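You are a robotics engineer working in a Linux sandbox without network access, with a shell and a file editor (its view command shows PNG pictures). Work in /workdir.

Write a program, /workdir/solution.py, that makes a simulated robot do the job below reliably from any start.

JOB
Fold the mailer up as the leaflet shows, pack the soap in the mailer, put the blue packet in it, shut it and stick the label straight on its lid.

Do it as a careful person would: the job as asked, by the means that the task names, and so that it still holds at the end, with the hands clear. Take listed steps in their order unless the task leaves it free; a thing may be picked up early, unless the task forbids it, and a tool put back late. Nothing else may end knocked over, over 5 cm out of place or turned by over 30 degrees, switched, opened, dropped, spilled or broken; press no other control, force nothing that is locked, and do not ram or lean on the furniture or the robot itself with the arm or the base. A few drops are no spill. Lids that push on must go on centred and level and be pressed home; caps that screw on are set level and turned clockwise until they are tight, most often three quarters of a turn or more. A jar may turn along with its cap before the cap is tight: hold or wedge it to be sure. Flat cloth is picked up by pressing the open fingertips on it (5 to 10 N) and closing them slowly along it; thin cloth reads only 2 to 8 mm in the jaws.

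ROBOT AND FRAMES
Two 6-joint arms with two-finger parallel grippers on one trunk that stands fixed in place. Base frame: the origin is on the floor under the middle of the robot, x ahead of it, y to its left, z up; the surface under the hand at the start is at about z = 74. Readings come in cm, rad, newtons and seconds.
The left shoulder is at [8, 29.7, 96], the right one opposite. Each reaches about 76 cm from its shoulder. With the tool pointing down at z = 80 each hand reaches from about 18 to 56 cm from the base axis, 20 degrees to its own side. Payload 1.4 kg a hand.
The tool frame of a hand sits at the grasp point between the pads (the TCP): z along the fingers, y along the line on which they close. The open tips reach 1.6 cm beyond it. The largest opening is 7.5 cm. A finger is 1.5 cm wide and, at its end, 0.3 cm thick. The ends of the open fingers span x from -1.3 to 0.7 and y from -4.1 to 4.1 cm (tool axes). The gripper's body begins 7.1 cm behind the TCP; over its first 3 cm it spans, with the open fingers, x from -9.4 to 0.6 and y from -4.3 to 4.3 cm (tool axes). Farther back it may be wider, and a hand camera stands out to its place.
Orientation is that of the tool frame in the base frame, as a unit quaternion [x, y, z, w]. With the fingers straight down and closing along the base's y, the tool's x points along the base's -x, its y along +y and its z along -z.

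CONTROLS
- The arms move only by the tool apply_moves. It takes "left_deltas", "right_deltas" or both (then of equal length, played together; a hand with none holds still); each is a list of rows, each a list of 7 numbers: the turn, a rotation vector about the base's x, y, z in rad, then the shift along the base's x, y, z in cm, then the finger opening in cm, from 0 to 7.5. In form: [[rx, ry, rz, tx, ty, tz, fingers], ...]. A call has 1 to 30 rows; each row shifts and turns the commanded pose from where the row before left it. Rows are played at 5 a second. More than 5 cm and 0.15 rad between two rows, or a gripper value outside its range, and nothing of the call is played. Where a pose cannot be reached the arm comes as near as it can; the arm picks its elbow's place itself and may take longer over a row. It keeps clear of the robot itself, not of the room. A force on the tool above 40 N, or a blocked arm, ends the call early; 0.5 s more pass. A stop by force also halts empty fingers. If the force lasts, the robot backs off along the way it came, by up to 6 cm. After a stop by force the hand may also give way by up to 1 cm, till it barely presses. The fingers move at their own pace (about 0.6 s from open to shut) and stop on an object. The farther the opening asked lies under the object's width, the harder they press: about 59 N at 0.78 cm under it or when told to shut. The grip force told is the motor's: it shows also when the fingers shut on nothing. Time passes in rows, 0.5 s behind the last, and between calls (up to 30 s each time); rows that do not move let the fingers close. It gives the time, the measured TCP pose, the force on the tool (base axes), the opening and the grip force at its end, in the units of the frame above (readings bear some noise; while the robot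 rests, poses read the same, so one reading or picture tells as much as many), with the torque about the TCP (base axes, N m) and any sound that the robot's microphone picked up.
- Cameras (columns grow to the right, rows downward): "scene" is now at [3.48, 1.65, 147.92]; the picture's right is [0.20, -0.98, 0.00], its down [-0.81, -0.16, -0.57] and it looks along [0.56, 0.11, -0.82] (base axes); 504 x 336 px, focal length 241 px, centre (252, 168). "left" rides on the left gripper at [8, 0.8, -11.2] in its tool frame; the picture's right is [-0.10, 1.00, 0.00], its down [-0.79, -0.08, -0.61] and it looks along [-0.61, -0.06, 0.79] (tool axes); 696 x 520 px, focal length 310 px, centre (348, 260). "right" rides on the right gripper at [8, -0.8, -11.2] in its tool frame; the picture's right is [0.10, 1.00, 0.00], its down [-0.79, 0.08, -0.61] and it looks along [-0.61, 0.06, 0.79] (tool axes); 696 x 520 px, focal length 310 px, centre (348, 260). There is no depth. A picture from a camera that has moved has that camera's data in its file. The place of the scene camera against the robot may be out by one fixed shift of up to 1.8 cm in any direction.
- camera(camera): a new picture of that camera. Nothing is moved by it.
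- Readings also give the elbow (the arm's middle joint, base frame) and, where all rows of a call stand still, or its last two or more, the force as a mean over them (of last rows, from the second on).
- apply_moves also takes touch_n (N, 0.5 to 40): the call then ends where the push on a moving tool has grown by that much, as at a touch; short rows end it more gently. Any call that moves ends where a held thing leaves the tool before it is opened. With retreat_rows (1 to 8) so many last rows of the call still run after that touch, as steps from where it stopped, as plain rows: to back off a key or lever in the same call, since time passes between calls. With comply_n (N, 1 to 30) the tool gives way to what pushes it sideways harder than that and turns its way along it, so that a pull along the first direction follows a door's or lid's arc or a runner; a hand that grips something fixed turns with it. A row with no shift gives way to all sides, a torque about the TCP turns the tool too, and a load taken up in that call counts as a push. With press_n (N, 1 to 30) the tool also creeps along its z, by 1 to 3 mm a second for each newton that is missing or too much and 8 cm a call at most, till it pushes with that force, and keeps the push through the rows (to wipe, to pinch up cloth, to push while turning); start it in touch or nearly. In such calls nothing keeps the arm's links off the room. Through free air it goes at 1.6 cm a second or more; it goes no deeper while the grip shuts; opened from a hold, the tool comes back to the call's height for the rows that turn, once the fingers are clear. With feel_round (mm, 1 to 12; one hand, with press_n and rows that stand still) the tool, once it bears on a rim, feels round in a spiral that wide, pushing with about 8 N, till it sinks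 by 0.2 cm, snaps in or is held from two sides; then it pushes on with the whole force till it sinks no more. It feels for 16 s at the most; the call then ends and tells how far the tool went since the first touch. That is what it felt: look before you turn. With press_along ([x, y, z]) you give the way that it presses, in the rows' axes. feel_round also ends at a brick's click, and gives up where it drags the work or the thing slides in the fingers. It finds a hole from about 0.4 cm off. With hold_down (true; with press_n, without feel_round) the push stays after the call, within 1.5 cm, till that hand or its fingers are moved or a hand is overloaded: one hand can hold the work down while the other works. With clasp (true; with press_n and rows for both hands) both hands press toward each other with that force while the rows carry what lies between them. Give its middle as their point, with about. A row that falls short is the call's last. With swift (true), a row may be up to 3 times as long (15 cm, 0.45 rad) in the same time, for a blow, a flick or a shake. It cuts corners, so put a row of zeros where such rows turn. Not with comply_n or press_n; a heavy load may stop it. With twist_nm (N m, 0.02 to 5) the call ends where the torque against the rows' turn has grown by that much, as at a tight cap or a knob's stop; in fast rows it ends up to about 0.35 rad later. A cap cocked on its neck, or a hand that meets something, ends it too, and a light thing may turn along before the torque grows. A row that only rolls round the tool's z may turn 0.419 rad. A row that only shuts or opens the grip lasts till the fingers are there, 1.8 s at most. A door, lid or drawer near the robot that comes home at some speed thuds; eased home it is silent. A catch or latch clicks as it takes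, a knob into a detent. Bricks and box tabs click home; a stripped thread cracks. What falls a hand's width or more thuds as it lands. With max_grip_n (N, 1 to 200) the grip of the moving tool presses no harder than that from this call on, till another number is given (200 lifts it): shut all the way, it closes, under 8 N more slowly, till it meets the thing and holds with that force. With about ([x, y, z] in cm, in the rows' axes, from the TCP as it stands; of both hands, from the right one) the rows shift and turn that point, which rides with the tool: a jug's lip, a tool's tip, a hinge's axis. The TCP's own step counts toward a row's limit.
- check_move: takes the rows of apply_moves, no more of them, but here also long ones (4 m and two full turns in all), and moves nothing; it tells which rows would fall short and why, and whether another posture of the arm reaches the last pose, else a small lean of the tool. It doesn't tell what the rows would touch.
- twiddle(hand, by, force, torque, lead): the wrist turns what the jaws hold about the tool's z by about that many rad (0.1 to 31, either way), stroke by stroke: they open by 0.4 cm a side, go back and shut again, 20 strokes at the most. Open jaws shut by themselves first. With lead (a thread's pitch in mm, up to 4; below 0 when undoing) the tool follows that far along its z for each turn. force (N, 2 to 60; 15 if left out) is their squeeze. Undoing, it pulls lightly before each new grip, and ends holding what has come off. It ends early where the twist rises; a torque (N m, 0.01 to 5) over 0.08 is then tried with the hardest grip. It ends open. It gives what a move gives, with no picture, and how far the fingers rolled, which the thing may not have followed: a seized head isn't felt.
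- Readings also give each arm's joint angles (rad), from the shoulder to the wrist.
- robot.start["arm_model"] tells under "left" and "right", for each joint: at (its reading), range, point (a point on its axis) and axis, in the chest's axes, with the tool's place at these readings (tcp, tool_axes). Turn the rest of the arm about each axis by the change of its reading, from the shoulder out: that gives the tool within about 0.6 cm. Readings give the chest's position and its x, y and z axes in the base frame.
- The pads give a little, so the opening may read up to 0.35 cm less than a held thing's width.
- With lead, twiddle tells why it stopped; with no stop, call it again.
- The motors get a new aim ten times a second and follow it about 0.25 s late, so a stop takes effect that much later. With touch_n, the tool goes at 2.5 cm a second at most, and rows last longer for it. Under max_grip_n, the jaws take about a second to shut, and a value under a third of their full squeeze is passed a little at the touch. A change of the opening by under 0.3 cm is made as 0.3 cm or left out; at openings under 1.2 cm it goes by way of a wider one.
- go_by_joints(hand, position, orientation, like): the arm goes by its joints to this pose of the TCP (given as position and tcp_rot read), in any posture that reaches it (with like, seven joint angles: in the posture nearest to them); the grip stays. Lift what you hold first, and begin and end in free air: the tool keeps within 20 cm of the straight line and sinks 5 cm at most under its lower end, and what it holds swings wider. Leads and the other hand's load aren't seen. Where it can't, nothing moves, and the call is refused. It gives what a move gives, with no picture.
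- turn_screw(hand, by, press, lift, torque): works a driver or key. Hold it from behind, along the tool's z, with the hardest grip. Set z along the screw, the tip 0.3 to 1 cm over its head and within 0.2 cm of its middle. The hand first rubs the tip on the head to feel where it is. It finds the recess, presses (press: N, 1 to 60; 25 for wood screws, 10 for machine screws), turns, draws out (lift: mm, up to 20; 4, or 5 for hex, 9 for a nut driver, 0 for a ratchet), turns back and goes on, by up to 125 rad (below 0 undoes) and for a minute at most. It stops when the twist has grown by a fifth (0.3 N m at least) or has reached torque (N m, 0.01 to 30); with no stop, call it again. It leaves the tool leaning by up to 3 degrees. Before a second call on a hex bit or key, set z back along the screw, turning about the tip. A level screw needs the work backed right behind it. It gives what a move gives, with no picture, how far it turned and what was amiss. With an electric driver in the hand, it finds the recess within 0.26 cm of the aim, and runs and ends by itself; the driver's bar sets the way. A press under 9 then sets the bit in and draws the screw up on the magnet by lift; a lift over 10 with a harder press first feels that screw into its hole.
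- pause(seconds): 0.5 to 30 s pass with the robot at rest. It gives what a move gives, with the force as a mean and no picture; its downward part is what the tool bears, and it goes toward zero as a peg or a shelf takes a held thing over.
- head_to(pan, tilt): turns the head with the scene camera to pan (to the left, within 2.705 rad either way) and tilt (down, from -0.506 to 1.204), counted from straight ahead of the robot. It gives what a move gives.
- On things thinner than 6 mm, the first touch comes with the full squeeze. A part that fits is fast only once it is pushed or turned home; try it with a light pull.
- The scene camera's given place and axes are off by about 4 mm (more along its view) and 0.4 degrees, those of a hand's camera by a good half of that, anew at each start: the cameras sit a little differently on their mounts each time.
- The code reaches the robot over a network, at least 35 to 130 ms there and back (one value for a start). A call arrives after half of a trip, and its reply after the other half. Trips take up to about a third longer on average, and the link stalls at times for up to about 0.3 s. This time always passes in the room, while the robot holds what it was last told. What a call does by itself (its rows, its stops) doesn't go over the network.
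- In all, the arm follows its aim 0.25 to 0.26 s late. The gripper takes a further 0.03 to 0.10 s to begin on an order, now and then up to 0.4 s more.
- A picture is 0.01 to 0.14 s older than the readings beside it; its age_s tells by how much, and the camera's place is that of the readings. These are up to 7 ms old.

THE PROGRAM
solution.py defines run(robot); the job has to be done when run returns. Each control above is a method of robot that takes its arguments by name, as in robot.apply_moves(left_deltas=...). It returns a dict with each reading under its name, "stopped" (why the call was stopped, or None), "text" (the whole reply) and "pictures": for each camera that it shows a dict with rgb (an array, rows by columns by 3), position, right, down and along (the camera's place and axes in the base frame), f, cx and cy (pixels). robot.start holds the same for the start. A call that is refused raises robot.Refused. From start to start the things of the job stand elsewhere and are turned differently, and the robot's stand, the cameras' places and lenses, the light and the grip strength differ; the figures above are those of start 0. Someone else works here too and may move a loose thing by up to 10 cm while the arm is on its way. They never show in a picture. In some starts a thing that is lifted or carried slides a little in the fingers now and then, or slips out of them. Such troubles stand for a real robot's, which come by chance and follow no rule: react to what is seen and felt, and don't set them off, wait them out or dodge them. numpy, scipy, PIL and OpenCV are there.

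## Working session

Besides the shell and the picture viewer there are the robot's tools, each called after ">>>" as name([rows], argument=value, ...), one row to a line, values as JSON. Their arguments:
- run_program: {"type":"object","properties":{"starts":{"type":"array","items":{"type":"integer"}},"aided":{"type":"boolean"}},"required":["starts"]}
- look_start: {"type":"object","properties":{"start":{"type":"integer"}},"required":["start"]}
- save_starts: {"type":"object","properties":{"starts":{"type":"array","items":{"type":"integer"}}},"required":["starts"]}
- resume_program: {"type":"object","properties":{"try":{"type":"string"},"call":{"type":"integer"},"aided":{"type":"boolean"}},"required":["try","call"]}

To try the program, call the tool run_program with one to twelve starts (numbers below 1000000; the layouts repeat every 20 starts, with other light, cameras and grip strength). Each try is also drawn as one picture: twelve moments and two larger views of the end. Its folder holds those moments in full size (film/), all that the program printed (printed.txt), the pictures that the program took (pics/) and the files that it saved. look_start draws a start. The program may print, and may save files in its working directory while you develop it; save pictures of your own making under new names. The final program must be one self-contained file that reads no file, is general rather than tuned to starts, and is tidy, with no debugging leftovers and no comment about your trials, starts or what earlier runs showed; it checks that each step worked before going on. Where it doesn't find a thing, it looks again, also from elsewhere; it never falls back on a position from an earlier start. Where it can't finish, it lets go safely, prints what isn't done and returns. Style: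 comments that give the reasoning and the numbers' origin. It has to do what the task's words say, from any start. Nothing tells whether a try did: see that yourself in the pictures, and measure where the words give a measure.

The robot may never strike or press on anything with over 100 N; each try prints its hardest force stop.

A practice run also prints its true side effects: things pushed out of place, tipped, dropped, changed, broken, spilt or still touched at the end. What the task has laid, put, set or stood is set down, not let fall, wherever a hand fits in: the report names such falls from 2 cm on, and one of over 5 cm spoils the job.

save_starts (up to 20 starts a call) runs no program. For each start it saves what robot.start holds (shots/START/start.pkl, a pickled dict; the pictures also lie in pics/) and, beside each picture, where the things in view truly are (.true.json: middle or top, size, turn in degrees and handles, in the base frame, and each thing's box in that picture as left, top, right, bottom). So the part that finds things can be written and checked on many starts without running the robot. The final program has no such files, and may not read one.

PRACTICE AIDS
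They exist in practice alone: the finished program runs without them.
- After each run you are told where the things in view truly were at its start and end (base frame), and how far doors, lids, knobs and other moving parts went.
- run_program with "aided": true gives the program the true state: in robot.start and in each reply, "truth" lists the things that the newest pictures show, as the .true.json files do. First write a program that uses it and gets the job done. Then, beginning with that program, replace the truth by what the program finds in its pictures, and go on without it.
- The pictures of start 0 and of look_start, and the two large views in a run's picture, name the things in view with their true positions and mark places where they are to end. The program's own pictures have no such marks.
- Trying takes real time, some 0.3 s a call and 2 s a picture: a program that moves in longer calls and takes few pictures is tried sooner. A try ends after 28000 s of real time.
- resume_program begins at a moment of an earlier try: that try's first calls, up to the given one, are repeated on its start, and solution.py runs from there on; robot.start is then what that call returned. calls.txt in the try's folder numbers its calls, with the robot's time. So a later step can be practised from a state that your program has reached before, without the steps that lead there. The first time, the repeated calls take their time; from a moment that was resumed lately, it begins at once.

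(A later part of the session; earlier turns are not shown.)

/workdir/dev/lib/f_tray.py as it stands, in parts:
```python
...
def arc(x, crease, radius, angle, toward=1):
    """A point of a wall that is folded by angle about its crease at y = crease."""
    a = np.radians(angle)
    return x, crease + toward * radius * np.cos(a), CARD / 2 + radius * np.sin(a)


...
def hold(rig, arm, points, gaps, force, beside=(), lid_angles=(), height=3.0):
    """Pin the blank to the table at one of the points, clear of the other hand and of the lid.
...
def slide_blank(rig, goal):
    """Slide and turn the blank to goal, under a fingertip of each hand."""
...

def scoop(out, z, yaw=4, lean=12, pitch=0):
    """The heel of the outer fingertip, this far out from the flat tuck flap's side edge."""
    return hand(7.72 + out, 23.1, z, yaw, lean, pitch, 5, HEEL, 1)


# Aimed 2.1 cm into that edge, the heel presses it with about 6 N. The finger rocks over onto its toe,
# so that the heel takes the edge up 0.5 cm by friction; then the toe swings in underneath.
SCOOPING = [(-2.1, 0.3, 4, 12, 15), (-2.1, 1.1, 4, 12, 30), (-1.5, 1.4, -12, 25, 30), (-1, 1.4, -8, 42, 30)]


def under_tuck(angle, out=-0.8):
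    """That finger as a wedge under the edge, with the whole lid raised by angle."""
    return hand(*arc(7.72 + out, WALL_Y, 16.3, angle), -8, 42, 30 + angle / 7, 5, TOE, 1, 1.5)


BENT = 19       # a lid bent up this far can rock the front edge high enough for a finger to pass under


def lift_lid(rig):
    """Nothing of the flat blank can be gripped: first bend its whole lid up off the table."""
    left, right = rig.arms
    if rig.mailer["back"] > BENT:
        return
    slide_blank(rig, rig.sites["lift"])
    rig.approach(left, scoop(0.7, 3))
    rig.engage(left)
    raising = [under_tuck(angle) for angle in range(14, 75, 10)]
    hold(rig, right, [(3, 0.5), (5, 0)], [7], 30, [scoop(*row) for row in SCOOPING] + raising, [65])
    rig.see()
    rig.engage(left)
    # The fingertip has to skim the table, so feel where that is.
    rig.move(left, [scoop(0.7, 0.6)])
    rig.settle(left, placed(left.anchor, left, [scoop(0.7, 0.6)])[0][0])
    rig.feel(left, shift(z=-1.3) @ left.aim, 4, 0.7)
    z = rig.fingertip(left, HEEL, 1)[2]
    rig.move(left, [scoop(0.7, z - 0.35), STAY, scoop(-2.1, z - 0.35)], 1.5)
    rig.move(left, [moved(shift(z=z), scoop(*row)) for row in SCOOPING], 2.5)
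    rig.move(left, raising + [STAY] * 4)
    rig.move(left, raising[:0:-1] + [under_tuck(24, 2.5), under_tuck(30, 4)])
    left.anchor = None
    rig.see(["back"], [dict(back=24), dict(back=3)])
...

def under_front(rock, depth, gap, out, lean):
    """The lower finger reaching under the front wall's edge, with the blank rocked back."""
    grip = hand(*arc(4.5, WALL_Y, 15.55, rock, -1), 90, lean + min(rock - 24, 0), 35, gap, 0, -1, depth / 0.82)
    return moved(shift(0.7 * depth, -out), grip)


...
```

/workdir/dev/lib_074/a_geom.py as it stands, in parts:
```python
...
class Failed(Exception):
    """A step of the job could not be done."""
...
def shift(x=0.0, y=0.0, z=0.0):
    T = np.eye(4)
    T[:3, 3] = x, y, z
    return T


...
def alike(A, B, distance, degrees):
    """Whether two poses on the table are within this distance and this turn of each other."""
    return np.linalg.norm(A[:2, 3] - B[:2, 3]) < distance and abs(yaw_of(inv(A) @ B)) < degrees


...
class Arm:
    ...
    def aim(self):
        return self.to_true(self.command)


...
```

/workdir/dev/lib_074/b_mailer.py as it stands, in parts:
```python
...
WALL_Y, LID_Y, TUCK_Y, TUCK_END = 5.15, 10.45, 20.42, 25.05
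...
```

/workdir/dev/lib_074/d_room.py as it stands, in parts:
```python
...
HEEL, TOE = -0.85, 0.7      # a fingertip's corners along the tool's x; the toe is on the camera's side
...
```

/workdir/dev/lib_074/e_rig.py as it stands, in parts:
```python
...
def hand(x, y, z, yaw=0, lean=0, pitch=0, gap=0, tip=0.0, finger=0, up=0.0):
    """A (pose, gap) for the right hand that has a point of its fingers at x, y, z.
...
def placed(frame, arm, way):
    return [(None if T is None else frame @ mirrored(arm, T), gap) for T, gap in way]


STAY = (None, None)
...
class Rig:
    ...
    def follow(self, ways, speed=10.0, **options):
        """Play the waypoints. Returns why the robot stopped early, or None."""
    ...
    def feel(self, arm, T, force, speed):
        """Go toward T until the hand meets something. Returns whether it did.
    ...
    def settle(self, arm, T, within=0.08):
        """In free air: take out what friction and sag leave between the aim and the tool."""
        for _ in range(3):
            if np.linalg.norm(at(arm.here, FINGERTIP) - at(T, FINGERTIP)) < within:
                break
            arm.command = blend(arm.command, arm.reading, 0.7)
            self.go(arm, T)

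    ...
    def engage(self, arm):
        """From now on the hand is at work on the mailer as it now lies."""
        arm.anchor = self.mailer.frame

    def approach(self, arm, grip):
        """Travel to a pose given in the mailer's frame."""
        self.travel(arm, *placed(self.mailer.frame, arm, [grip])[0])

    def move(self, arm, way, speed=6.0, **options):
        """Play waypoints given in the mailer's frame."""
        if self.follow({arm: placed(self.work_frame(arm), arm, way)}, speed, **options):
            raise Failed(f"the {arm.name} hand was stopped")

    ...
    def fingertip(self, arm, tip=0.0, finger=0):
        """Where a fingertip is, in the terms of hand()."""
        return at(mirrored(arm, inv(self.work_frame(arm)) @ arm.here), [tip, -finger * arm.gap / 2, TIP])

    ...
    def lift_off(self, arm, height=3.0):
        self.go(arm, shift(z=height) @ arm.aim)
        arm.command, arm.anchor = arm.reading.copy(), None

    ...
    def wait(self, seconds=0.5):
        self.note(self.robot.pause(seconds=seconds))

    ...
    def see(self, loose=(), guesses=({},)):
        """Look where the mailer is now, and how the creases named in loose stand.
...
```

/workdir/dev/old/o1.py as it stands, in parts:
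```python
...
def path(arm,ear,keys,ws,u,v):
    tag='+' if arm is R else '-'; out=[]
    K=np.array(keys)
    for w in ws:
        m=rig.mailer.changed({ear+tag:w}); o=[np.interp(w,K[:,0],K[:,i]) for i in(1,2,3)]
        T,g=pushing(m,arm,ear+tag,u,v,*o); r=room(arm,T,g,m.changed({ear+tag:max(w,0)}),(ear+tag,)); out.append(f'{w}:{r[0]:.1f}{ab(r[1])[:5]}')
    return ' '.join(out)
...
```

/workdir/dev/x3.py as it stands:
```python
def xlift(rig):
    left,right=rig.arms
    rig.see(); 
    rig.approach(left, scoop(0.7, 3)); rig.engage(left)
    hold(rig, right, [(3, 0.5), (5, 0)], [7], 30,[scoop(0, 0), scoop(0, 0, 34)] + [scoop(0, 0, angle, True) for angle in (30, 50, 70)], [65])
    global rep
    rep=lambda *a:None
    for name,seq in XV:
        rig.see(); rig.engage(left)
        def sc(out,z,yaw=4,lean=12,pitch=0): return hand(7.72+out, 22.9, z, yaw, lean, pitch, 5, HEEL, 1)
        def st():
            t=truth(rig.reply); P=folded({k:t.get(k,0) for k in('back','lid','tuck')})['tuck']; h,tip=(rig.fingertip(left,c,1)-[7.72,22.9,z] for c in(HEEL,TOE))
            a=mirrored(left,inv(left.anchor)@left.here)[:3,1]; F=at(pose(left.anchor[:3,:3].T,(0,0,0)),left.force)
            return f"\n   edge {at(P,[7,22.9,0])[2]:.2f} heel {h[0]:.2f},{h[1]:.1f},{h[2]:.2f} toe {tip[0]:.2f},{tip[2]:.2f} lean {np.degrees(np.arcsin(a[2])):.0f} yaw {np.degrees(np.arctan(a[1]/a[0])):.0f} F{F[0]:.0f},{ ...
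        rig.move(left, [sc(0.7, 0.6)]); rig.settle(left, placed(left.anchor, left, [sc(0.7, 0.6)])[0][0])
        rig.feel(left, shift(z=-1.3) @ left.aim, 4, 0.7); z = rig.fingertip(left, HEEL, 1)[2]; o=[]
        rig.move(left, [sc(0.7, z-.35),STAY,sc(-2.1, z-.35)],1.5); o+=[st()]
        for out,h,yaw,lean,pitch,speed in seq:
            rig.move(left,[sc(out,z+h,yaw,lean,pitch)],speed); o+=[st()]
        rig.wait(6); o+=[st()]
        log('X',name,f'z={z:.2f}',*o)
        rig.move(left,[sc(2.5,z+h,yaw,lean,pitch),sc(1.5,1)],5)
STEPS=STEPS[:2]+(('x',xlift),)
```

```bash
cd /workdir && grep -A7 "^X " runs/075_start84/log.txt | cut -c1-150; python3 - <<'E'
s=open('dev/x3.py').read()
s=s.replace("[scoop(0, 0), scoop(0, 0, 34)] + [scoop(0, 0, angle, True) for angle in (30, 50, 70)]","[scoop(*row) for row in SCOOPING] + [under_tuck(angle) for angle in range(14, 75, 10)]")
s=s.replace("for name,seq in XV:","for name,Y,D,seq in XV:").replace("22.9","Y").replace("sc(-2.1, z-.35)","sc(-D, z-.35)")
open('dev/x3.py','w').write(s)
E
dev/rs 74:81:2b "$(cat dev/x3.py)" "def S(D,v=2): return [(-D,.3,4,12,15,v),(-D,1.1,4,12,30,v),(-D+.6,1.4,-12,25,30,4),(-1,1.4,-8,42,30,4)]" "XV=[('a',22.9,2.1,S(2.1)),('b',22.5,2.1,S(2.1)),('c',22.5,2.8,S(2.8))]"
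```

```text
X a z=0.35 
   edge 0.00 heel -0.28,-0.3,-0.14 toe -0.16,-0.13 lean 8 yaw 4 F-6,5 m-67.4 
   edge 0.30 heel -0.30,-0.3,0.27 toe -0.25,-0.11 lean 8 yaw 4 F-5,6 m-67.4 
   edge 0.47 heel -0.35,-0.4,0.70 toe -0.37,-0.04 lean 8 yaw 3 F-4,1 m-67.5 
   edge 0.51 heel 0.13,-0.5,0.79 toe -0.43,0.05 lean 21 yaw -13 F-4,3 m-67.6 
   edge 0.60 heel 0.04,-0.3,0.67 toe -0.65,0.08 lean 39 yaw -9 F-4,3 m-68.0 
   edge 2.25 heel 0.01,-0.4,2.17 toe -0.68,1.57 lean 39 yaw -9 F-3,-2 m-68.1 
   edge 2.30 heel -0.01,-0.3,2.20 toe -0.70,1.60 lean 39 yaw -9 F-2,-1 m-68.1
--
X a z=0.31 
   edge 0.03 heel -0.30,-0.2,-0.09 toe -0.18,-0.08 lean 9 yaw 4 F-6,5 m-68.1 
   edge 0.32 heel -0.24,-0.3,0.30 toe -0.19,-0.08 lean 8 yaw 4 F-4,6 m-68.1 
   edge 0.50 heel -0.25,-0.4,0.68 toe -0.28,-0.07 lean 8 yaw 3 F-5,6 m-68.1 
   edge 0.56 heel 0.17,-0.4,0.78 toe -0.39,0.05 lean 21 yaw -12 F-5,3 m-68.1 
   edge 0.68 heel 0.18,-0.3,0.74 toe -0.52,0.14 lean 39 yaw -9 F-3,0 m-68.3 
   edge 2.06 heel 0.12,-0.3,2.01 toe -0.58,1.42 lean 39 yaw -9 F-2,-2 m-68.3 
   edge 2.11 heel 0.11,-0.3,2.05 toe -0.59,1.46 lean 40 yaw -9 F-3,-1 m-68.4
074_start81 126
```

>>> resume_program(try="074_start81", call=126, aided=true)

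```text
start 81: the program ran to its end; ended at 508 s after 103 calls; force stops 2, the hardest at 46 N; side effects: pk box is still touched; picture: runs/077_start81/film.png
truly, at the start (base frame, cm): mailer middle [39.9, 10.6, 74.1], turned 81.0 degrees; soap middle [35.4, 48.7, 74.9], turned 86.0 degrees; mailer inside top [39.5, 10.7, 74.3], turned 81.0 degrees; blue packet middle [31.9, 33.8, 74.8], turned 36.0 degrees; label middle [34.0, -24.0, 81.5], turned -110.0 degrees; label feeder middle [38.3, -25.5, 77.7], turned -110.0 degrees; mailer right back ear middle [34.1, 22.9, 74.1], turned to 0.0 degrees (shut 90.0, open 0.0); mailer right inner wall middle [42.7, 28.3, 74.1], turned to 0.0 degrees (shut 90.0, open 0.0); mailer right wall top middle [42.2, 25.4, 74.1], turned to -0.0 degrees (shut 90.0, open 0.0); mailer right lid wing middle [26.1, 23.0, 74.1], turned to 0.0 degrees (shut 90.0, open 0.0); mailer right outer wall middle [41.7, 22.5, 74.1], turned to -0.0 degrees (shut 90.0, open 0.0); mailer right front ear middle [49.2, 20.5, 74.1], turned to -0.0 degrees (shut 90.0, open 0.0); mailer back wall middle [32.2, 11.8, 74.1], turned to -0.0 degrees (shut 90.0, open 0.0); mailer lid middle [24.6, 13.0, 74.1], turned to -0.0 degrees (shut 90.0, open 0.0); mailer tuck flap middle [17.4, 14.2, 74.1], turned to -0.0 degrees (shut 90.0, open 0.0); mailer front wall middle [47.5, 9.4, 74.1], turned to 0.0 degrees (shut 90.0, open 0.0)
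truly, at the end (base frame, cm): mailer middle [33.3, 7.0, 74.1], turned -65.0 degrees; soap middle [35.4, 48.7, 74.9], turned 86.0 degrees; mailer inside top [33.7, 7.1, 74.3], turned -65.0 degrees; blue packet middle [46.4, 41.1, 74.8], turned 44.0 degrees; label middle [34.0, -24.0, 81.5], turned -110.0 degrees; mailer left lid wing middle [43.1, 22.7, 74.2], turned to -0.0 degrees (shut 90.0, open 0.0); mailer right outer wall middle [38.4, -3.9, 74.2], turned to 0.0 degrees (shut 90.0, open 0.0); mailer tuck flap middle [53.9, 16.6, 74.3], turned to 0.7 degrees (shut 90.0, open 0.0); mailer back wall middle [40.4, 10.3, 74.2], turned to 0.0 degrees (shut 90.0, open 0.0); mailer front wall middle [26.3, 3.7, 74.2], turned to 0.0 degrees (shut 90.0, open 0.0); mailer right back ear middle [45.0, 0.0, 74.2], turned to 0.0 degrees (shut 90.0, open 0.0); mailer lid middle [47.3, 13.5, 74.2], turned to 0.7 degrees (shut 90.0, open 0.0); mailer right wall top middle [39.7, -6.6, 74.2], turned to 0.0 degrees (shut 90.0, open 0.0); mailer right front ear middle [31.2, -6.4, 74.2], turned to 0.0 degrees (shut 90.0, open 0.0); mailer right inner wall middle [40.9, -9.2, 74.2], turned to -0.0 degrees (shut 90.0, open 0.0); mailer left back ear middle [35.5, 20.4, 74.2], turned to 0.0 degrees (shut 90.0, open 0.0)
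truly, parts that move: mailer right back ear turns from 90 (shut) to 0 (open) degrees: 0 at the start, 0 to 0.1 on the way, 0 at the end; mailer right inner wall turns from 90 (shut) to 0 (open) degrees: 0 at the start, 0 to 0 on the way, -0 at the end; mailer right wall top turns from 90 (shut) to 0 (open) degrees: -0 at the start, -0 to 0.1 on the way, 0 at the end; mailer right lid wing turns from 90 (shut) to 0 (open) degrees: 0 at the start, 0 to 0 on the way, 0 at the end; mailer right outer wall turns from 90 (shut) to 0 (open) degrees: -0 at the start, -0 to -0 on the way, 0 at the end; mailer right front ear turns from 90 (shut) to 0 (open) degrees: -0 at the start, -0 to -0 on the way, 0 at the end; mailer back wall turns from 90 (shut) to 0 (open) degrees: -0 at the start, -0 to 1 on the way, 0 at the end; mailer lid turns from 90 (shut) to 0 (open) degrees: -0 at the start, -1.3 to 0.8 on the way, 0.7 at the end
```

```bash
cd /workdir && grep -A6 "^X " runs/077_start81/log.txt | cut -c1-150
```

```text
X a z=-0.03 
   edge 0.00 heel -0.26,-0.2,-0.08 toe -0.14,-0.08 lean 8 yaw 4 F-6,6 m-60.7 
   edge 0.26 heel -0.25,-0.2,0.37 toe -0.21,-0.03 lean 8 yaw 4 F-3,10 m-60.7 
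   edge 0.23 heel -0.40,-0.2,0.76 toe -0.43,0.00 lean 8 yaw 3 F-3,8 m-61.3 
   edge 0.29 heel 0.09,-0.2,0.85 toe -0.48,0.10 lean 21 yaw -12 F-4,4 m-61.3 
   edge 0.40 heel -0.00,-0.0,0.78 toe -0.71,0.17 lean 40 yaw -9 F-2,-0 m-61.9 
   edge 0.44 heel -0.01,-0.0,0.78 toe -0.72,0.17 lean 40 yaw -9 F-1,0 m-61.9
--
X a z=0.05 
   edge 0.17 heel -0.27,-0.2,-0.17 toe -0.15,-0.16 lean 8 yaw 4 F-7,6 m-62.0 
   edge 0.17 heel -0.19,-0.2,0.29 toe -0.15,-0.09 lean 8 yaw 4 F-4,7 m-62.0 
   edge 0.17 heel -0.20,-0.4,0.70 toe -0.22,-0.05 lean 7 yaw 3 F-5,8 m-62.0 
   edge 0.23 heel 0.29,-0.3,0.71 toe -0.27,-0.01 lean 20 yaw -13 F-5,7 m-62.0 
   edge 0.44 heel 0.04,-0.0,0.71 toe -0.65,0.12 lean 39 yaw -9 F-3,-1 m-63.0 
   edge 0.44 heel 0.02,-0.0,0.72 toe -0.68,0.13 lean 39 yaw -9 F-3,1 m-63.0
--
X b z=0.01 
   edge 0.16 heel -0.19,-0.2,-0.11 toe -0.08,-0.10 lean 7 yaw 4 F-6,6 m-62.9 
   edge 0.16 heel -0.14,-0.3,0.31 toe -0.09,-0.07 lean 7 yaw 4 F-5,9 m-62.9 
   edge 0.16 heel -0.26,-0.4,0.74 toe -0.28,0.00 lean 7 yaw 3 F-5,3 m-62.9 
   edge 0.22 heel 0.22,-0.4,0.83 toe -0.33,0.10 lean 20 yaw -13 F-3,0 m-63.0 
   edge 0.46 heel 0.10,-0.1,0.68 toe -0.59,0.09 lean 39 yaw -9 F-7,8 m-63.7 
   edge 0.49 heel 0.04,-0.0,0.71 toe -0.65,0.11 lean 39 yaw -9 F-3,2 m-63.8
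--
X c z=0.10 
   edge 0.23 heel -0.68,-0.3,-0.16 toe -0.56,-0.14 lean 7 yaw 4 F-6,6 m-64.6 
   edge 0.41 heel -0.66,-0.3,0.23 toe -0.60,-0.14 lean 7 yaw 4 F-4,8 m-64.8 
   edge 0.32 heel -0.66,-0.3,0.65 toe -0.66,-0.09 lean 7 yaw 4 F-5,5 m-64.9 
   edge 0.29 heel -0.12,-0.3,0.73 toe -0.67,-0.01 lean 20 yaw -12 F-6,5 m-64.9 
   edge 0.35 heel 0.05,-0.2,0.60 toe -0.64,0.01 lean 39 yaw -9 F-5,4 m-64.9 
   edge 0.35 heel 0.02,-0.2,0.60 toe -0.67,0.01 lean 39 yaw -9 F-4,4 m-64.9
```

```bash
cd /workdir && head -40 runs/076_start81/log.txt | cut -c1-170; echo; sed -n 1,30p runs/077_start81/log.txt | cut -c1-200
```

```text
RESUME /workdir/runs/074_start81/keep_2b.pkl 0.13
STEP 2 folding the front wall call 126 t=260 real=0
   SEE see_walls:2 127s x=31.8(-0.8) y=7.0(+0.6) yaw=-60(+1.3) front=-2 back=0 rock=0(+0) mis=0.018 0s | x=32.6 y=6.4 yaw=-61 soap=35.4,48.7,74.9,86,0 packet=46.4,41.1,74
264 lift_lid:6 approach L |
269 hold:9 travel R |
271 hold:10 go R |
272 hold:11 press R e-0.1,0.1,-0.4 F-2,-1,9 |
274 hold:11 press R e-0.1,0.1,-0.6 F-2,-3,19 |
276 hold:11 press R e-0.3,-0.0,-0.9 F-4,-5,29 |
   SEE lift_lid:10 134s x=31.8(-0.7) y=7.0(+0.6) yaw=-60(+1.0) mis=0.017 0s |
277 lift_lid:13 move L |
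278 lift_lid:14 settle L |
279 lift_lid:14 settle L |
280 lift_lid:14 settle L |
282 lift_lid:15 feel L |
283 lift_lid:15 feel L |
286 lift_lid:17 move L e-1.0,1.3,-0.0 F-3,5,7 |
297 lift_lid:18 move L e-0.6,0.5,-0.8 |
302 lift_lid:19 move L |
307 lift_lid:20 move L |
   SEE lift_lid:22 146s x=32.2(-0.7) y=7.2(+0.6) yaw=-62(+1.0) back=0(-0) mis=0.017 0s |
308 lift_lid:23 lift_off R e-0.2,0.3,-2.3 |
!! TROUBLE 2 the lid did not come up ['fold_front', 'lift_lid'] x=32.6 y=6.4 yaw=-61.0
313 let_go:21 rest L |
318 let_go:21 rest R e0.1,-0.4,0.1 | yaw=-63
319 let_go:21 rest R |
GAVE UP

RESUME /workdir/runs/074_start81/keep_2b.pkl 0.13
STEP 2 x call 126 t=260 real=0
   SEE xlift:2 127s x=31.8(-0.8) y=7.0(+0.6) yaw=-60(+1.3) mis=0.018 0s | x=32.6 y=6.4 yaw=-61 soap=35.4,48.7,74.9,86,0 packet=46.4,41.1,74.8,44,0 label=34,-24,81.5,-110,0 feeder=38.3,-25.5,77.7,-110,
264 xlift:3 approach L |
269 hold:9 travel R |
270 hold:10 go R |
272 hold:11 press R e-0.1,0.0,-0.4 F0,-1,9 |
274 hold:11 press R e-0.1,0.0,-0.6 F-3,-4,20 |
276 hold:11 press R e-0.2,-0.0,-0.7 F-5,-5,29 |
   SEE xlift:8 134s x=31.8(-0.7) y=7.0(+0.6) yaw=-60(+0.9) mis=0.017 0s |
   TEXT stopped in row 8 (left hand): the force on the tool passed its limit at 46 N (the readings are from after the stop); the commanded pose is now the measured one
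!! TROUBLE 2 the left hand was stopped ['xlift', 'move'] x=32.6 y=6.4 yaw=-61.0
STEP 2 x call 147 t=312 real=54
   SEE xlift:2 148s x=31.9(-0.7) y=7.0(+0.6) yaw=-60(+1.3) mis=0.018 0s |
   SEE xlift:8 156s x=31.9(-0.7) y=7.0(+0.6) yaw=-60(+0.9) mis=0.017 0s |
X a z=-0.03 
   edge 0.00 heel -0.26,-0.2,-0.08 toe -0.14,-0.08 lean 8 yaw 4 F-6,6 m-60.7 
   edge 0.26 heel -0.25,-0.2,0.37 toe -0.21,-0.03 lean 8 yaw 4 F-3,10 m-60.7 
   edge 0.23 heel -0.40,-0.2,0.76 toe -0.43,0.00 lean 8 yaw 3 F-3,8 m-61.3 
   edge 0.29 heel 0.09,-0.2,0.85 toe -0.48,0.10 lean 21 yaw -12 F-4,4 m-61.3 
   edge 0.40 heel -0.00,-0.0,0.78 toe -0.71,0.17 lean 40 yaw -9 F-2,-0 m-61.9 
   edge 0.44 heel -0.01,-0.0,0.78 toe -0.72,0.17 lean 40 yaw -9 F-1,0 m-61.9
   SEE xlift:8 169s x=32.1(-0.7) y=7.2(+0.6) yaw=-61(+0.8) mis=0.017 0s |
   TEXT stopped in row 7 (left hand): the force on the tool passed its limit a
!! TROUBLE 2 the left hand was stopped ['xlift', 'move'] x=32.6 y=6.4 yaw=-61.0
STEP 2 x call 182 t=395 real=156
   SEE xlift:2 183s x=32.1(-0.7) y=7.2(+0.6) yaw=-61(+1.0) mis=0.018 0s |
   SEE xlift:8 191s x=32.1(-0.7) y=7.2(+0.6) yaw=-61(+0.9) mis=0.017 0s |
X a z=0.05 
   edge 0.17 heel -0.27,-0.2,-0.17 toe -0.15,-0.16 lean 8 yaw 4 F-7,6 m-62.0 
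```

```bash
cd /workdir && sed -n '138,147p' runs/077_start81/calls.txt | cut -c1-200; sed -n '174,182p' runs/077_start81/calls.txt | cut -c1-200
```

```text
138 281.4 s apply_moves
139 284.6 s apply_moves
140 287.8 s apply_moves
141 291.0 s apply_moves
142 293.4 s apply_moves
143 295.5 s apply_moves
144 299.1 s apply_moves
145 302.7 s apply_moves
146 306.6 s apply_moves
147 311.5 s apply_moves
174 368.8 s apply_moves
175 372.0 s apply_moves
176 375.2 s apply_moves
177 377.6 s apply_moves
178 379.6 s apply_moves
179 383.1 s apply_moves
180 386.8 s apply_moves
181 390.5 s apply_moves
182 395.4 s apply_moves
```

```bash
cd /workdir && python3 - <<'E'
s=open('dev/x3.py').read()
s=s.replace("            rig.move(left,[sc(out,z+h,yaw,lean,pitch)],speed); o+=[st()]","            r=rig.follow({left:placed(left.anchor,left,[sc(out,z+h,yaw,lean,pitch)])},speed); o+=[st()+(' STOP' if r else '')]")
s=s.replace("        rig.wait(6); o+=[st()]\n","")
s=s.replace("rig.move(left,[sc(2.5,z+h,yaw,lean,pitch),sc(1.5,1)],5)","rig.move(left,[sc(2.5,z+h,yaw,lean,pitch),sc(1.5,1)],8)")
open('dev/x3.py','w').write(s)
E
dev/rs 74:81:2b "$(cat dev/x3.py)" "TRIES=1" "XV=[('a',22.9,2.1,[(-2.1,1.1,4,12,30,8),(-1.5,1.5,-12,25,30,8),(-1,1.5,-8,42,30,8)]),('b',22.9,2.1,[(-2.1,1.3,0,16,35,5),(-1.5,1.6,-12,25,35,8),(-1,1.6,-8,42,35,8)]),('c',22.9,1.6,[(-1.6,1.1,4,12,30,8),(-1.2,1.4,-12,25,30,8),(-.7,1.4,-8,42,30,8)]),('d',22.9,2.1,[(-2.1,1.1,4,12,30,12),(-1.5,1.5,-12,25,30,12),(-1,1.5,-8,42,30,12)])]"
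```

```text
074_start81 126
```

>>> resume_program(try="074_start81", call=126, aided=true)

```text
start 81: the program ran to its end; ended at 342 s after 46 calls; force stops 0; side effects: pk box is still touched; picture: runs/078_start81/film.png
truly, at the start (base frame, cm): mailer middle [39.9, 10.6, 74.1], turned 81.0 degrees; soap middle [35.4, 48.7, 74.9], turned 86.0 degrees; mailer inside top [39.5, 10.7, 74.3], turned 81.0 degrees; blue packet middle [31.9, 33.8, 74.8], turned 36.0 degrees; label middle [34.0, -24.0, 81.5], turned -110.0 degrees; label feeder middle [38.3, -25.5, 77.7], turned -110.0 degrees; mailer right back ear middle [34.1, 22.9, 74.1], turned to 0.0 degrees (shut 90.0, open 0.0); mailer right inner wall middle [42.7, 28.3, 74.1], turned to 0.0 degrees (shut 90.0, open 0.0); mailer right wall top middle [42.2, 25.4, 74.1], turned to -0.0 degrees (shut 90.0, open 0.0); mailer right lid wing middle [26.1, 23.0, 74.1], turned to 0.0 degrees (shut 90.0, open 0.0); mailer right outer wall middle [41.7, 22.5, 74.1], turned to -0.0 degrees (shut 90.0, open 0.0); mailer right front ear middle [49.2, 20.5, 74.1], turned to -0.0 degrees (shut 90.0, open 0.0); mailer back wall middle [32.2, 11.8, 74.1], turned to -0.0 degrees (shut 90.0, open 0.0); mailer lid middle [24.6, 13.0, 74.1], turned to -0.0 degrees (shut 90.0, open 0.0); mailer tuck flap middle [17.4, 14.2, 74.1], turned to -0.0 degrees (shut 90.0, open 0.0); mailer front wall middle [47.5, 9.4, 74.1], turned to 0.0 degrees (shut 90.0, open 0.0)
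truly, at the end (base frame, cm): mailer middle [33.2, 6.8, 74.1], turned -64.0 degrees; soap middle [35.4, 48.7, 74.9], turned 86.0 degrees; mailer inside top [33.5, 7.0, 74.3], turned -64.0 degrees; blue packet middle [46.4, 41.1, 74.8], turned 44.0 degrees; label middle [34.0, -24.0, 81.5], turned -110.0 degrees; mailer right outer wall middle [38.4, -4.0, 74.2], turned to 0.0 degrees (shut 90.0, open 0.0); mailer left lid wing middle [42.7, 22.7, 74.2], turned to -0.0 degrees (shut 90.0, open 0.0); mailer tuck flap middle [53.6, 16.7, 74.3], turned to 0.7 degrees (shut 90.0, open 0.0); mailer back wall middle [40.2, 10.2, 74.1], turned to -0.0 degrees (shut 90.0, open 0.0); mailer front wall middle [26.2, 3.5, 74.2], turned to 0.0 degrees (shut 90.0, open 0.0); mailer right back ear middle [44.9, 0.1, 74.2], turned to 0.0 degrees (shut 90.0, open 0.0); mailer right wall top middle [39.7, -6.6, 74.2], turned to 0.0 degrees (shut 90.0, open 0.0); mailer right front ear middle [31.1, -6.6, 74.2], turned to 0.0 degrees (shut 90.0, open 0.0); mailer lid middle [47.1, 13.6, 74.2], turned to 0.4 degrees (shut 90.0, open 0.0); mailer right inner wall middle [40.9, -9.3, 74.2], turned to -0.0 degrees (shut 90.0, open 0.0); mailer left back ear middle [35.2, 20.3, 74.2], turned to 0.0 degrees (shut 90.0, open 0.0)
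truly, parts that move: mailer right back ear turns from 90 (shut) to 0 (open) degrees: 0 at the start, 0 to 0.1 on the way, 0 at the end; mailer right inner wall turns from 90 (shut) to 0 (open) degrees: 0 at the start, 0 to 0 on the way, -0 at the end; mailer right wall top turns from 90 (shut) to 0 (open) degrees: -0 at the start, -0 to 0.1 on the way, 0 at the end; mailer right lid wing turns from 90 (shut) to 0 (open) degrees: 0 at the start, 0 to 0 on the way, 0 at the end; mailer right outer wall turns from 90 (shut) to 0 (open) degrees: -0 at the start, -0 to -0 on the way, 0 at the end; mailer right front ear turns from 90 (shut) to 0 (open) degrees: -0 at the start, -0 to -0 on the way, 0 at the end; mailer back wall turns from 90 (shut) to 0 (open) degrees: -0 at the start, -0 to 1.5 on the way, -0 at the end; mailer lid turns from 90 (shut) to 0 (open) degrees: -0 at the start, -1.3 to 0.9 on the way, 0.4 at the end
```

```bash
cd /workdir && grep -A4 "^X " runs/078_start81/log.txt | cut -c1-150
```

```text
X a z=0.05 
   edge 0.00 heel 0.06,-0.2,-0.17 toe 0.18,-0.16 lean 7 yaw 5 F-7,8 m-60.7 
   edge 0.02 heel -0.37,-0.2,0.75 toe -0.38,-0.01 lean 7 yaw 4 F-2,0 m-61.1 
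   edge 0.20 heel 0.02,-0.2,0.98 toe -0.54,0.25 lean 21 yaw -12 F-3,-1 m-61.3 
   edge 0.15 heel 0.06,-0.1,0.74 toe -0.63,0.14 lean 39 yaw -9 F-2,0 m-62.1
--
X b z=0.01 
   edge 0.13 heel 0.18,-0.2,-0.14 toe 0.30,-0.12 lean 6 yaw 5 F-7,8 m-61.9 
   edge 0.13 heel 0.42,-0.4,0.83 toe 0.27,-0.03 lean 9 yaw -1 F-6,11 m-61.9 
   edge 0.16 heel 0.24,-0.4,1.00 toe -0.33,0.16 lean 20 yaw -12 F-4,-2 m-62.1 
   edge 0.36 heel 0.10,-0.1,0.93 toe -0.65,0.24 lean 39 yaw -9 F-3,-2 m-63.1
--
X c z=-0.02 
   edge 0.17 heel 0.37,-0.1,-0.09 toe 0.49,-0.09 lean 7 yaw 5 F-7,8 m-63.0 
   edge 0.14 heel -0.28,-0.3,0.84 toe -0.31,0.08 lean 9 yaw 4 F-1,0 m-63.1 
   edge 0.21 heel 0.28,-0.3,0.79 toe -0.28,0.05 lean 21 yaw -12 F-5,10 m-63.1 
   edge 0.38 heel 0.27,-0.2,0.73 toe -0.42,0.13 lean 39 yaw -9 F-5,4 m-63.3
--
X d z=0.00 
   edge 0.24 heel -0.55,-0.3,-0.04 toe -0.42,-0.03 lean 8 yaw 5 F-5,4 m-63.8 
   edge 0.46 heel -0.45,-0.4,0.80 toe -0.46,0.06 lean 8 yaw 4 F-2,3 m-63.8 
   edge 0.49 heel 0.03,-0.4,0.85 toe -0.52,0.12 lean 20 yaw -12 F-4,5 m-63.8 
   edge 0.69 heel -0.08,-0.2,0.74 toe -0.75,0.15 lean 39 yaw -9 F-3,0 m-64.1
```

```bash
cd /workdir && python3 - <<'E'
s=open('dev/x3.py').read()
s=s.replace("for name,Y,D,seq in XV:","for name,Y,D,dz,opt,seq in XV:").replace("z-.35","z-dz").replace("])},speed);","])},speed,**opt);").replace("sc(-D, z-dz)","sc(-D, z-dz,seq[0][2])")
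open('dev/x3.py','w').write(s)
E
dev/rs 74:81:2b "$(cat dev/x3.py)" "TRIES=1" "P=dict(press_n=1,press_along=[0,0,-1])" "XV=[('a',22.9,2.6,.2,{},[(-2.6,.35,10,12,15,2),(-2.6,1.0,10,12,28,2),(-2,1.3,-12,22,28,4),(-1.2,1.4,-8,42,30,4),(-1.2,2.9,-8,42,30,4)])]"
```

```text
074_start81 126
```

>>> resume_program(try="074_start81", call=126, aided=true)

```text
start 81: the program ran to its end; ended at 302 s after 21 calls; force stops 0; side effects: pk box is still touched; picture: runs/079_start81/film.png
truly, at the start (base frame, cm): mailer middle [39.9, 10.6, 74.1], turned 81.0 degrees; soap middle [35.4, 48.7, 74.9], turned 86.0 degrees; mailer inside top [39.5, 10.7, 74.3], turned 81.0 degrees; blue packet middle [31.9, 33.8, 74.8], turned 36.0 degrees; label middle [34.0, -24.0, 81.5], turned -110.0 degrees; label feeder middle [38.3, -25.5, 77.7], turned -110.0 degrees; mailer right back ear middle [34.1, 22.9, 74.1], turned to 0.0 degrees (shut 90.0, open 0.0); mailer right inner wall middle [42.7, 28.3, 74.1], turned to 0.0 degrees (shut 90.0, open 0.0); mailer right wall top middle [42.2, 25.4, 74.1], turned to -0.0 degrees (shut 90.0, open 0.0); mailer right lid wing middle [26.1, 23.0, 74.1], turned to 0.0 degrees (shut 90.0, open 0.0); mailer right outer wall middle [41.7, 22.5, 74.1], turned to -0.0 degrees (shut 90.0, open 0.0); mailer right front ear middle [49.2, 20.5, 74.1], turned to -0.0 degrees (shut 90.0, open 0.0); mailer back wall middle [32.2, 11.8, 74.1], turned to -0.0 degrees (shut 90.0, open 0.0); mailer lid middle [24.6, 13.0, 74.1], turned to -0.0 degrees (shut 90.0, open 0.0); mailer tuck flap middle [17.4, 14.2, 74.1], turned to -0.0 degrees (shut 90.0, open 0.0); mailer front wall middle [47.5, 9.4, 74.1], turned to 0.0 degrees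 (shut 90.0, open 0.0)
truly, at the end (base frame, cm): mailer middle [32.9, 6.6, 74.1], turned -63.0 degrees; soap middle [35.4, 48.7, 74.9], turned 86.0 degrees; mailer inside top [33.2, 6.8, 74.3], turned -63.0 degrees; blue packet middle [46.4, 41.1, 74.8], turned 44.0 degrees; label middle [34.0, -24.0, 81.5], turned -110.0 degrees; mailer left lid wing middle [42.0, 22.8, 74.2], turned to -0.0 degrees (shut 90.0, open 0.0); mailer right outer wall middle [38.4, -4.0, 74.2], turned to 0.0 degrees (shut 90.0, open 0.0); mailer tuck flap middle [53.0, 17.1, 74.2], turned to 0.4 degrees (shut 90.0, open 0.0); mailer back wall middle [39.8, 10.2, 74.2], turned to 0.0 degrees (shut 90.0, open 0.0); mailer front wall middle [26.0, 3.1, 74.2], turned to 0.0 degrees (shut 90.0, open 0.0); mailer right back ear middle [44.8, 0.2, 74.2], turned to 0.0 degrees (shut 90.0, open 0.0); mailer right front ear middle [31.2, -6.8, 74.2], turned to 0.0 degrees (shut 90.0, open 0.0); mailer right wall top middle [39.8, -6.7, 74.2], turned to 0.1 degrees (shut 90.0, open 0.0); mailer lid middle [46.6, 13.8, 74.2], turned to -0.0 degrees (shut 90.0, open 0.0); mailer right inner wall middle [41.1, -9.2, 74.2], turned to -0.0 degrees (shut 90.0, open 0.0); mailer left back ear middle [34.5, 20.1, 74.2], turned to 0.0 degrees (shut 90.0, open 0.0)
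truly, parts that move: mailer right back ear turns from 90 (shut) to 0 (open) degrees: 0 at the start, 0 to 0.1 on the way, 0 at the end; mailer right inner wall turns from 90 (shut) to 0 (open) degrees: 0 at the start, 0 to 0 on the way, -0 at the end; mailer right wall top turns from 90 (shut) to 0 (open) degrees: -0 at the start, -0 to 0.1 on the way, 0.1 at the end; mailer right lid wing turns from 90 (shut) to 0 (open) degrees: 0 at the start, 0 to 0 on the way, 0 at the end; mailer right outer wall turns from 90 (shut) to 0 (open) degrees: -0 at the start, -0 to -0 on the way, 0 at the end; mailer right front ear turns from 90 (shut) to 0 (open) degrees: -0 at the start, -0 to -0 on the way, 0 at the end; mailer back wall turns from 90 (shut) to 0 (open) degrees: -0 at the start, -0 to 0.8 on the way, 0 at the end; mailer lid turns from 90 (shut) to 0 (open) degrees: -0 at the start, -1.3 to -0 on the way, -0 at the end
```

```bash
cd /workdir && grep -A6 "^X " runs/079_start81/log.txt | cut -c1-150; for r in 062 063 064 065 066 067 068 069 070 071 072 073 074; do echo $r $(cat runs/${r}_*/log.txt 2>/dev/null | grep -c "lift_lid:.* lift_off") $(cat runs/${r}_*/log.txt 2>/dev/null| grep -c "lid did not come up"); done; grep -c "lid did not come up" runs/074_*/log.txt
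```

```text
X a z=0.00 
   edge 0.00 heel -0.35,-0.3,-0.10 toe -0.09,-0.08 lean 7 yaw 10 F-6,6 m-60.7 
   edge 0.03 heel -0.27,-0.4,0.29 toe -0.05,-0.09 lean 6 yaw 10 F-6,11 m-60.7 
   edge 0.03 heel -0.24,-0.4,0.67 toe -0.10,-0.02 lean 6 yaw 9 F-6,8 m-60.7 
   edge 0.03 heel 0.05,-0.3,0.76 toe -0.45,0.03 lean 17 yaw -12 F-5,7 m-61.2 
   edge 0.02 heel -0.11,-0.2,0.79 toe -0.82,0.18 lean 40 yaw -9 F-3,1 m-62.6 
   edge 0.02 heel -0.88,-0.1,2.75 toe -1.58,2.15 lean 42 yaw -7 F1,-2 m-62.6
062 20 9
063 0 0
064 0 0
065 1 0
066 1 0
067 0 0
068 0 0
069 0 0
070 0 0
071 0 0
072 0 0
073 0 0
074 18 7
runs/074_start80/log.txt:0
runs/074_start81/log.txt:2
runs/074_start84/log.txt:3
runs/074_start86/log.txt:1
runs/074_start87/log.txt:0
runs/074_start89/log.txt:0
runs/074_start91/log.txt:0
runs/074_start94/log.txt:1
runs/074_start95/log.txt:0
runs/074_start96/log.txt:0
runs/074_start97/log.txt:0
runs/074_start99/log.txt:0
```

```bash
cd /workdir && dev/rs 74:81:2b 74:84:2b "$(cat dev/x3.py)" "TRIES=1" "XV=[('a',22.9,2.1,.3,{},[(-2.1,.4,4,12,0,.5),(-2.1,.7,4,12,0,.5),(-2.1,1.0,2,12,18,3),(-1.5,1.3,-12,25,25,4),(-1,1.45,-8,42,30,4),(-1,2.9,-8,42,30,4)])]"
```

```text
074_start81 126
074_start84 86
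```

>>> resume_program(try="074_start81", call=126, aided=true)

```text
start 81: the program ran to its end; ended at 301 s after 22 calls; force stops 0; side effects: pk box is still touched; picture: runs/080_start81/film.png
truly, at the start (base frame, cm): mailer middle [39.9, 10.6, 74.1], turned 81.0 degrees; soap middle [35.4, 48.7, 74.9], turned 86.0 degrees; mailer inside top [39.5, 10.7, 74.3], turned 81.0 degrees; blue packet middle [31.9, 33.8, 74.8], turned 36.0 degrees; label middle [34.0, -24.0, 81.5], turned -110.0 degrees; label feeder middle [38.3, -25.5, 77.7], turned -110.0 degrees; mailer right back ear middle [34.1, 22.9, 74.1], turned to 0.0 degrees (shut 90.0, open 0.0); mailer right inner wall middle [42.7, 28.3, 74.1], turned to 0.0 degrees (shut 90.0, open 0.0); mailer right wall top middle [42.2, 25.4, 74.1], turned to -0.0 degrees (shut 90.0, open 0.0); mailer right lid wing middle [26.1, 23.0, 74.1], turned to 0.0 degrees (shut 90.0, open 0.0); mailer right outer wall middle [41.7, 22.5, 74.1], turned to -0.0 degrees (shut 90.0, open 0.0); mailer right front ear middle [49.2, 20.5, 74.1], turned to -0.0 degrees (shut 90.0, open 0.0); mailer back wall middle [32.2, 11.8, 74.1], turned to -0.0 degrees (shut 90.0, open 0.0); mailer lid middle [24.6, 13.0, 74.1], turned to -0.0 degrees (shut 90.0, open 0.0); mailer tuck flap middle [17.4, 14.2, 74.1], turned to -0.0 degrees (shut 90.0, open 0.0); mailer front wall middle [47.5, 9.4, 74.1], turned to 0.0 degrees (shut 90.0, open 0.0)
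truly, at the end (base frame, cm): mailer middle [32.8, 6.6, 74.1], turned -62.0 degrees; soap middle [35.4, 48.7, 74.9], turned 86.0 degrees; mailer inside top [33.1, 6.7, 74.3], turned -62.0 degrees; blue packet middle [46.4, 41.1, 74.8], turned 44.0 degrees; label middle [34.0, -24.0, 81.5], turned -110.0 degrees; mailer left lid wing middle [41.8, 22.7, 74.2], turned to -0.0 degrees (shut 90.0, open 0.0); mailer right outer wall middle [38.4, -4.1, 74.2], turned to 0.0 degrees (shut 90.0, open 0.0); mailer tuck flap middle [52.9, 17.2, 74.2], turned to 0.4 degrees (shut 90.0, open 0.0); mailer back wall middle [39.7, 10.2, 74.2], turned to 0.1 degrees (shut 90.0, open 0.0); mailer front wall middle [25.9, 2.9, 74.2], turned to 0.0 degrees (shut 90.0, open 0.0); mailer right back ear middle [44.8, 0.2, 74.2], turned to 0.0 degrees (shut 90.0, open 0.0); mailer right wall top middle [39.8, -6.7, 74.2], turned to 0.1 degrees (shut 90.0, open 0.0); mailer right front ear middle [31.3, -6.9, 74.2], turned to 0.0 degrees (shut 90.0, open 0.0); mailer lid middle [46.5, 13.8, 74.2], turned to -0.1 degrees (shut 90.0, open 0.0); mailer right inner wall middle [41.1, -9.3, 74.2], turned to -0.0 degrees (shut 90.0, open 0.0); mailer left back ear middle [34.3, 20.1, 74.2], turned to 0.0 degrees (shut 90.0, open 0.0)
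truly, parts that move: mailer right back ear turns from 90 (shut) to 0 (open) degrees: 0 at the start, 0 to 0.1 on the way, 0 at the end; mailer right inner wall turns from 90 (shut) to 0 (open) degrees: 0 at the start, 0 to 0 on the way, -0 at the end; mailer right wall top turns from 90 (shut) to 0 (open) degrees: -0 at the start, -0 to 0.1 on the way, 0.1 at the end; mailer right lid wing turns from 90 (shut) to 0 (open) degrees: 0 at the start, 0 to 0 on the way, 0 at the end; mailer right outer wall turns from 90 (shut) to 0 (open) degrees: -0 at the start, -0 to -0 on the way, 0 at the end; mailer right front ear turns from 90 (shut) to 0 (open) degrees: -0 at the start, -0 to -0 on the way, 0 at the end; mailer back wall turns from 90 (shut) to 0 (open) degrees: -0 at the start, -0 to 4.3 on the way, 0.1 at the end; mailer lid turns from 90 (shut) to 0 (open) degrees: -0 at the start, -1.3 to 2.9 on the way, -0.1 at the end
```

```bash
cd /workdir && grep -A7 "^X " runs/080_start81/log.txt | cut -c1-150
```

```text
X a z=0.04 
   edge 0.00 heel -0.16,-0.3,-0.13 toe -0.03,-0.11 lean 8 yaw 4 F-6,7 m-60.7 
   edge -0.00 heel -0.42,-0.2,0.05 toe -0.30,0.06 lean 8 yaw 4 F-4,-0 m-61.1 
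   edge 0.40 heel -0.53,-0.1,0.47 toe -0.41,0.47 lean 8 yaw 4 F-4,-1 m-61.2 
   edge 0.44 heel -0.65,-0.1,0.67 toe -0.68,0.19 lean 8 yaw 2 F-3,1 m-61.8 
   edge 0.35 heel -0.18,-0.2,0.75 toe -0.72,0.13 lean 21 yaw -13 F-2,-0 m-61.8 
   edge 0.46 heel -0.12,-0.2,0.69 toe -0.81,0.11 lean 40 yaw -9 F-2,0 m-62.2 
   edge 1.98 heel -0.12,-0.2,2.11 toe -0.81,1.52 lean 40 yaw -9 F-1,-1 m-62.2
```

```bash
cd /workdir && cat dev/ed.py && python3 - <<'E'
import sys; sys.path.insert(0,'dev')
from ed import *
s=open('dev/lib/f_tray.py').read()
a=s.index("def scoop("); b=s.index("def under_front(")
new='''def scoop(out, z, yaw=4, lean=12, pitch=0):
    """The heel of the outer fingertip, this far out from the flat tuck flap's side edge."""
    return hand(7.72 + out, 22.9, z, yaw, lean, pitch, 5, HEEL, 1)


# Aimed 2.1 cm into that edge, the heel presses it with about 5 N and stays 0.4 cm under its aim.
# Friction takes the edge up about 0.4 cm: enough to dip the toe, swing it underneath and lean.
SCOOPING = [(-2.1, 0.7), (-2.1, 1.0, 2, 12, 18), (-1.5, 1.3, -12, 25, 25), (-1, 1.45, -8, 42, 30)]


def under_tuck(angle, out=-0.8):
    """That finger as a wedge under the edge, with the whole lid raised by angle."""
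    return hand(*arc(7.72 + out, WALL_Y, 16.3, angle), -8, 42, 30 + angle / 7, 5, TOE, 1, 1.5)


RAISING = [under_tuck(angle) for angle in range(14, 75, 10)]
BENT = 19       # a lid bent up this far can rock the front edge high enough for a finger to pass under


def scoop_lid(rig, arm):
    rig.engage(arm)
    # The fingertip has to skim the table, so feel where that is.
    rig.move(arm, [scoop(0.7, 3), scoop(0.7, 0.6)])
    rig.settle(arm, placed(arm.anchor, arm, [scoop(0.7, 0.6)])[0][0])
    rig.feel(arm, shift(z=-1.3) @ arm.aim, 4, 0.7)
    table = arm.anchor @ shift(z=rig.fingertip(arm, HEEL, 1)[2])
    # It leaves the table slowly: only then does its push pass from the table to the edge.
    for rows, speed in ([(0.7, -0.3), (0.7, -0.3), (-2.1, -0.3)], 1.5), (SCOOPING[:1], 0.5), (SCOOPING[1:], 3.5):
        rig.follow({arm: placed(table, arm, [scoop(*row) for row in rows]) + [STAY]}, speed)
    rig.move(arm, RAISING + [STAY] * 4)
    rig.move(arm, RAISING[:0:-1] + [under_tuck(24, 2.5), under_tuck(30, 4)])
    rig.see(["back"], [dict(back=24), dict(back=3)])


def lift_lid(rig):
    """Nothing of the flat blank can be gripped: first bend its whole lid up off the table."""
    left, right = rig.arms
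    if rig.mailer["back"] > BENT:
        return
    slide_blank(rig, rig.sites["lift"])
    rig.approach(left, scoop(0.7, 3))
    rig.engage(left)
    hold(rig, right, [(3, 0.5), (5, 0)], [7], 30, [scoop(*row) for row in SCOOPING] + RAISING, [65])
    rig.see()
    for _ in range(3):
        scoop_lid(rig, left)
        if rig.mailer["back"] > BENT or not alike(rig.mailer.frame, right.anchor, 2, 5):
            break
    left.anchor = None
    rig.lift_off(right, 6)
    if rig.mailer["back"] <= BENT:
        raise Failed("the lid did not come up")


'''
open('dev/lib/f_tray.py','w').write(s[:a]+new+s[b:])
E
dev/rs 74:81:2b 74:84:2b "TRIES=1" "UNTIL=2"
```

```text
L='/workdir/dev/lib/'
import glob
def _f(f): return glob.glob(L+f+'*.py')[0] if '/' not in f else f
def sub(f,a,b,n=1):
    f=_f(f); s=open(f).read(); assert a in s,(f,a); open(f,'w').write(s.replace(a,b) if n==0 else s.replace(a,b,n))
def between(f,a,b,new):
    """replace from marker a up to (not including) marker b (None: end)"""
    f=_f(f); s=open(f).read(); i=s.index(a); j=len(s) if b is None else s.index(b,i+1); open(f,'w').write(s[:i]+new+s[j:])
074_start81 126
074_start84 86
```

>>> resume_program(try="074_start81", call=126, aided=true)

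```text
start 81: the program ran to its end; ended at 370 s after 45 calls; force stops 0; side effects: none; picture: runs/081_start81/film.png
truly, at the start (base frame, cm): mailer middle [39.9, 10.6, 74.1], turned 81.0 degrees; soap middle [35.4, 48.7, 74.9], turned 86.0 degrees; mailer inside top [39.5, 10.7, 74.3], turned 81.0 degrees; blue packet middle [31.9, 33.8, 74.8], turned 36.0 degrees; label middle [34.0, -24.0, 81.5], turned -110.0 degrees; label feeder middle [38.3, -25.5, 77.7], turned -110.0 degrees; mailer right back ear middle [34.1, 22.9, 74.1], turned to 0.0 degrees (shut 90.0, open 0.0); mailer right inner wall middle [42.7, 28.3, 74.1], turned to 0.0 degrees (shut 90.0, open 0.0); mailer right wall top middle [42.2, 25.4, 74.1], turned to -0.0 degrees (shut 90.0, open 0.0); mailer right lid wing middle [26.1, 23.0, 74.1], turned to 0.0 degrees (shut 90.0, open 0.0); mailer right outer wall middle [41.7, 22.5, 74.1], turned to -0.0 degrees (shut 90.0, open 0.0); mailer right front ear middle [49.2, 20.5, 74.1], turned to -0.0 degrees (shut 90.0, open 0.0); mailer back wall middle [32.2, 11.8, 74.1], turned to -0.0 degrees (shut 90.0, open 0.0); mailer lid middle [24.6, 13.0, 74.1], turned to -0.0 degrees (shut 90.0, open 0.0); mailer tuck flap middle [17.4, 14.2, 74.1], turned to -0.0 degrees (shut 90.0, open 0.0); mailer front wall middle [47.5, 9.4, 74.1], turned to 0.0 degrees (shut 90.0, open 0.0)
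truly, at the end (base frame, cm): mailer middle [32.0, 8.6, 76.2], turned -92.0 degrees; soap middle [35.4, 48.7, 74.9], turned 86.0 degrees; mailer inside top [32.4, 8.6, 76.2], turned -92.0 degrees; blue packet middle [46.4, 41.1, 74.8], turned 44.0 degrees; label middle [34.0, -24.0, 81.5], turned -110.0 degrees; mailer right front ear middle [27.6, -2.5, 80.6], turned to -1.3 degrees (shut 90.0, open 0.0); mailer front wall middle [28.0, 8.7, 80.7], turned to 84.3 degrees (shut 90.0, open 0.0); mailer left inner wall middle [32.5, 26.5, 76.3], turned to -0.0 degrees (shut 90.0, open 0.0); mailer right outer wall middle [31.6, -3.4, 76.2], turned to 0.2 degrees (shut 90.0, open 0.0); mailer left wall top middle [32.4, 23.6, 76.3], turned to 0.1 degrees (shut 90.0, open 0.0); mailer left front ear middle [28.2, 19.9, 80.6], turned to -1.3 degrees (shut 90.0, open 0.0); mailer right wall top middle [31.5, -6.4, 76.2], turned to 0.0 degrees (shut 90.0, open 0.0); mailer left outer wall middle [32.3, 20.6, 76.2], turned to 0.9 degrees (shut 90.0, open 0.0); mailer right inner wall middle [31.5, -9.3, 76.2], turned to -0.0 degrees (shut 90.0, open 0.0); mailer right back ear middle [38.9, -2.8, 74.2], turned to 0.0 degrees (shut 90.0, open 0.0); mailer back wall middle [39.4, 8.4, 74.2], turned to 23.5 degrees (shut 90.0, open 0.0)
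truly, parts that move: mailer right back ear turns from 90 (shut) to 0 (open) degrees: 0 at the start, 0 to 0.1 on the way, 0 at the end; mailer right inner wall turns from 90 (shut) to 0 (open) degrees: 0 at the start, 0 to 0 on the way, -0 at the end; mailer right wall top turns from 90 (shut) to 0 (open) degrees: -0 at the start, -0 to 0.1 on the way, 0 at the end; mailer right lid wing turns from 90 (shut) to 0 (open) degrees: 0 at the start, 0 to 0 on the way, -0 at the end; mailer right outer wall turns from 90 (shut) to 0 (open) degrees: -0 at the start, -0 to 1 on the way, 0.2 at the end; mailer right front ear turns from 90 (shut) to 0 (open) degrees: -0 at the start, -10.7 to -0 on the way, -1.3 at the end; mailer back wall turns from 90 (shut) to 0 (open) degrees: -0 at the start, -0 to 63.5 on the way, 23.5 at the end; mailer lid turns from 90 (shut) to 0 (open) degrees: -0 at the start, -1.3 to 8.7 on the way, -0.5 at the end
```

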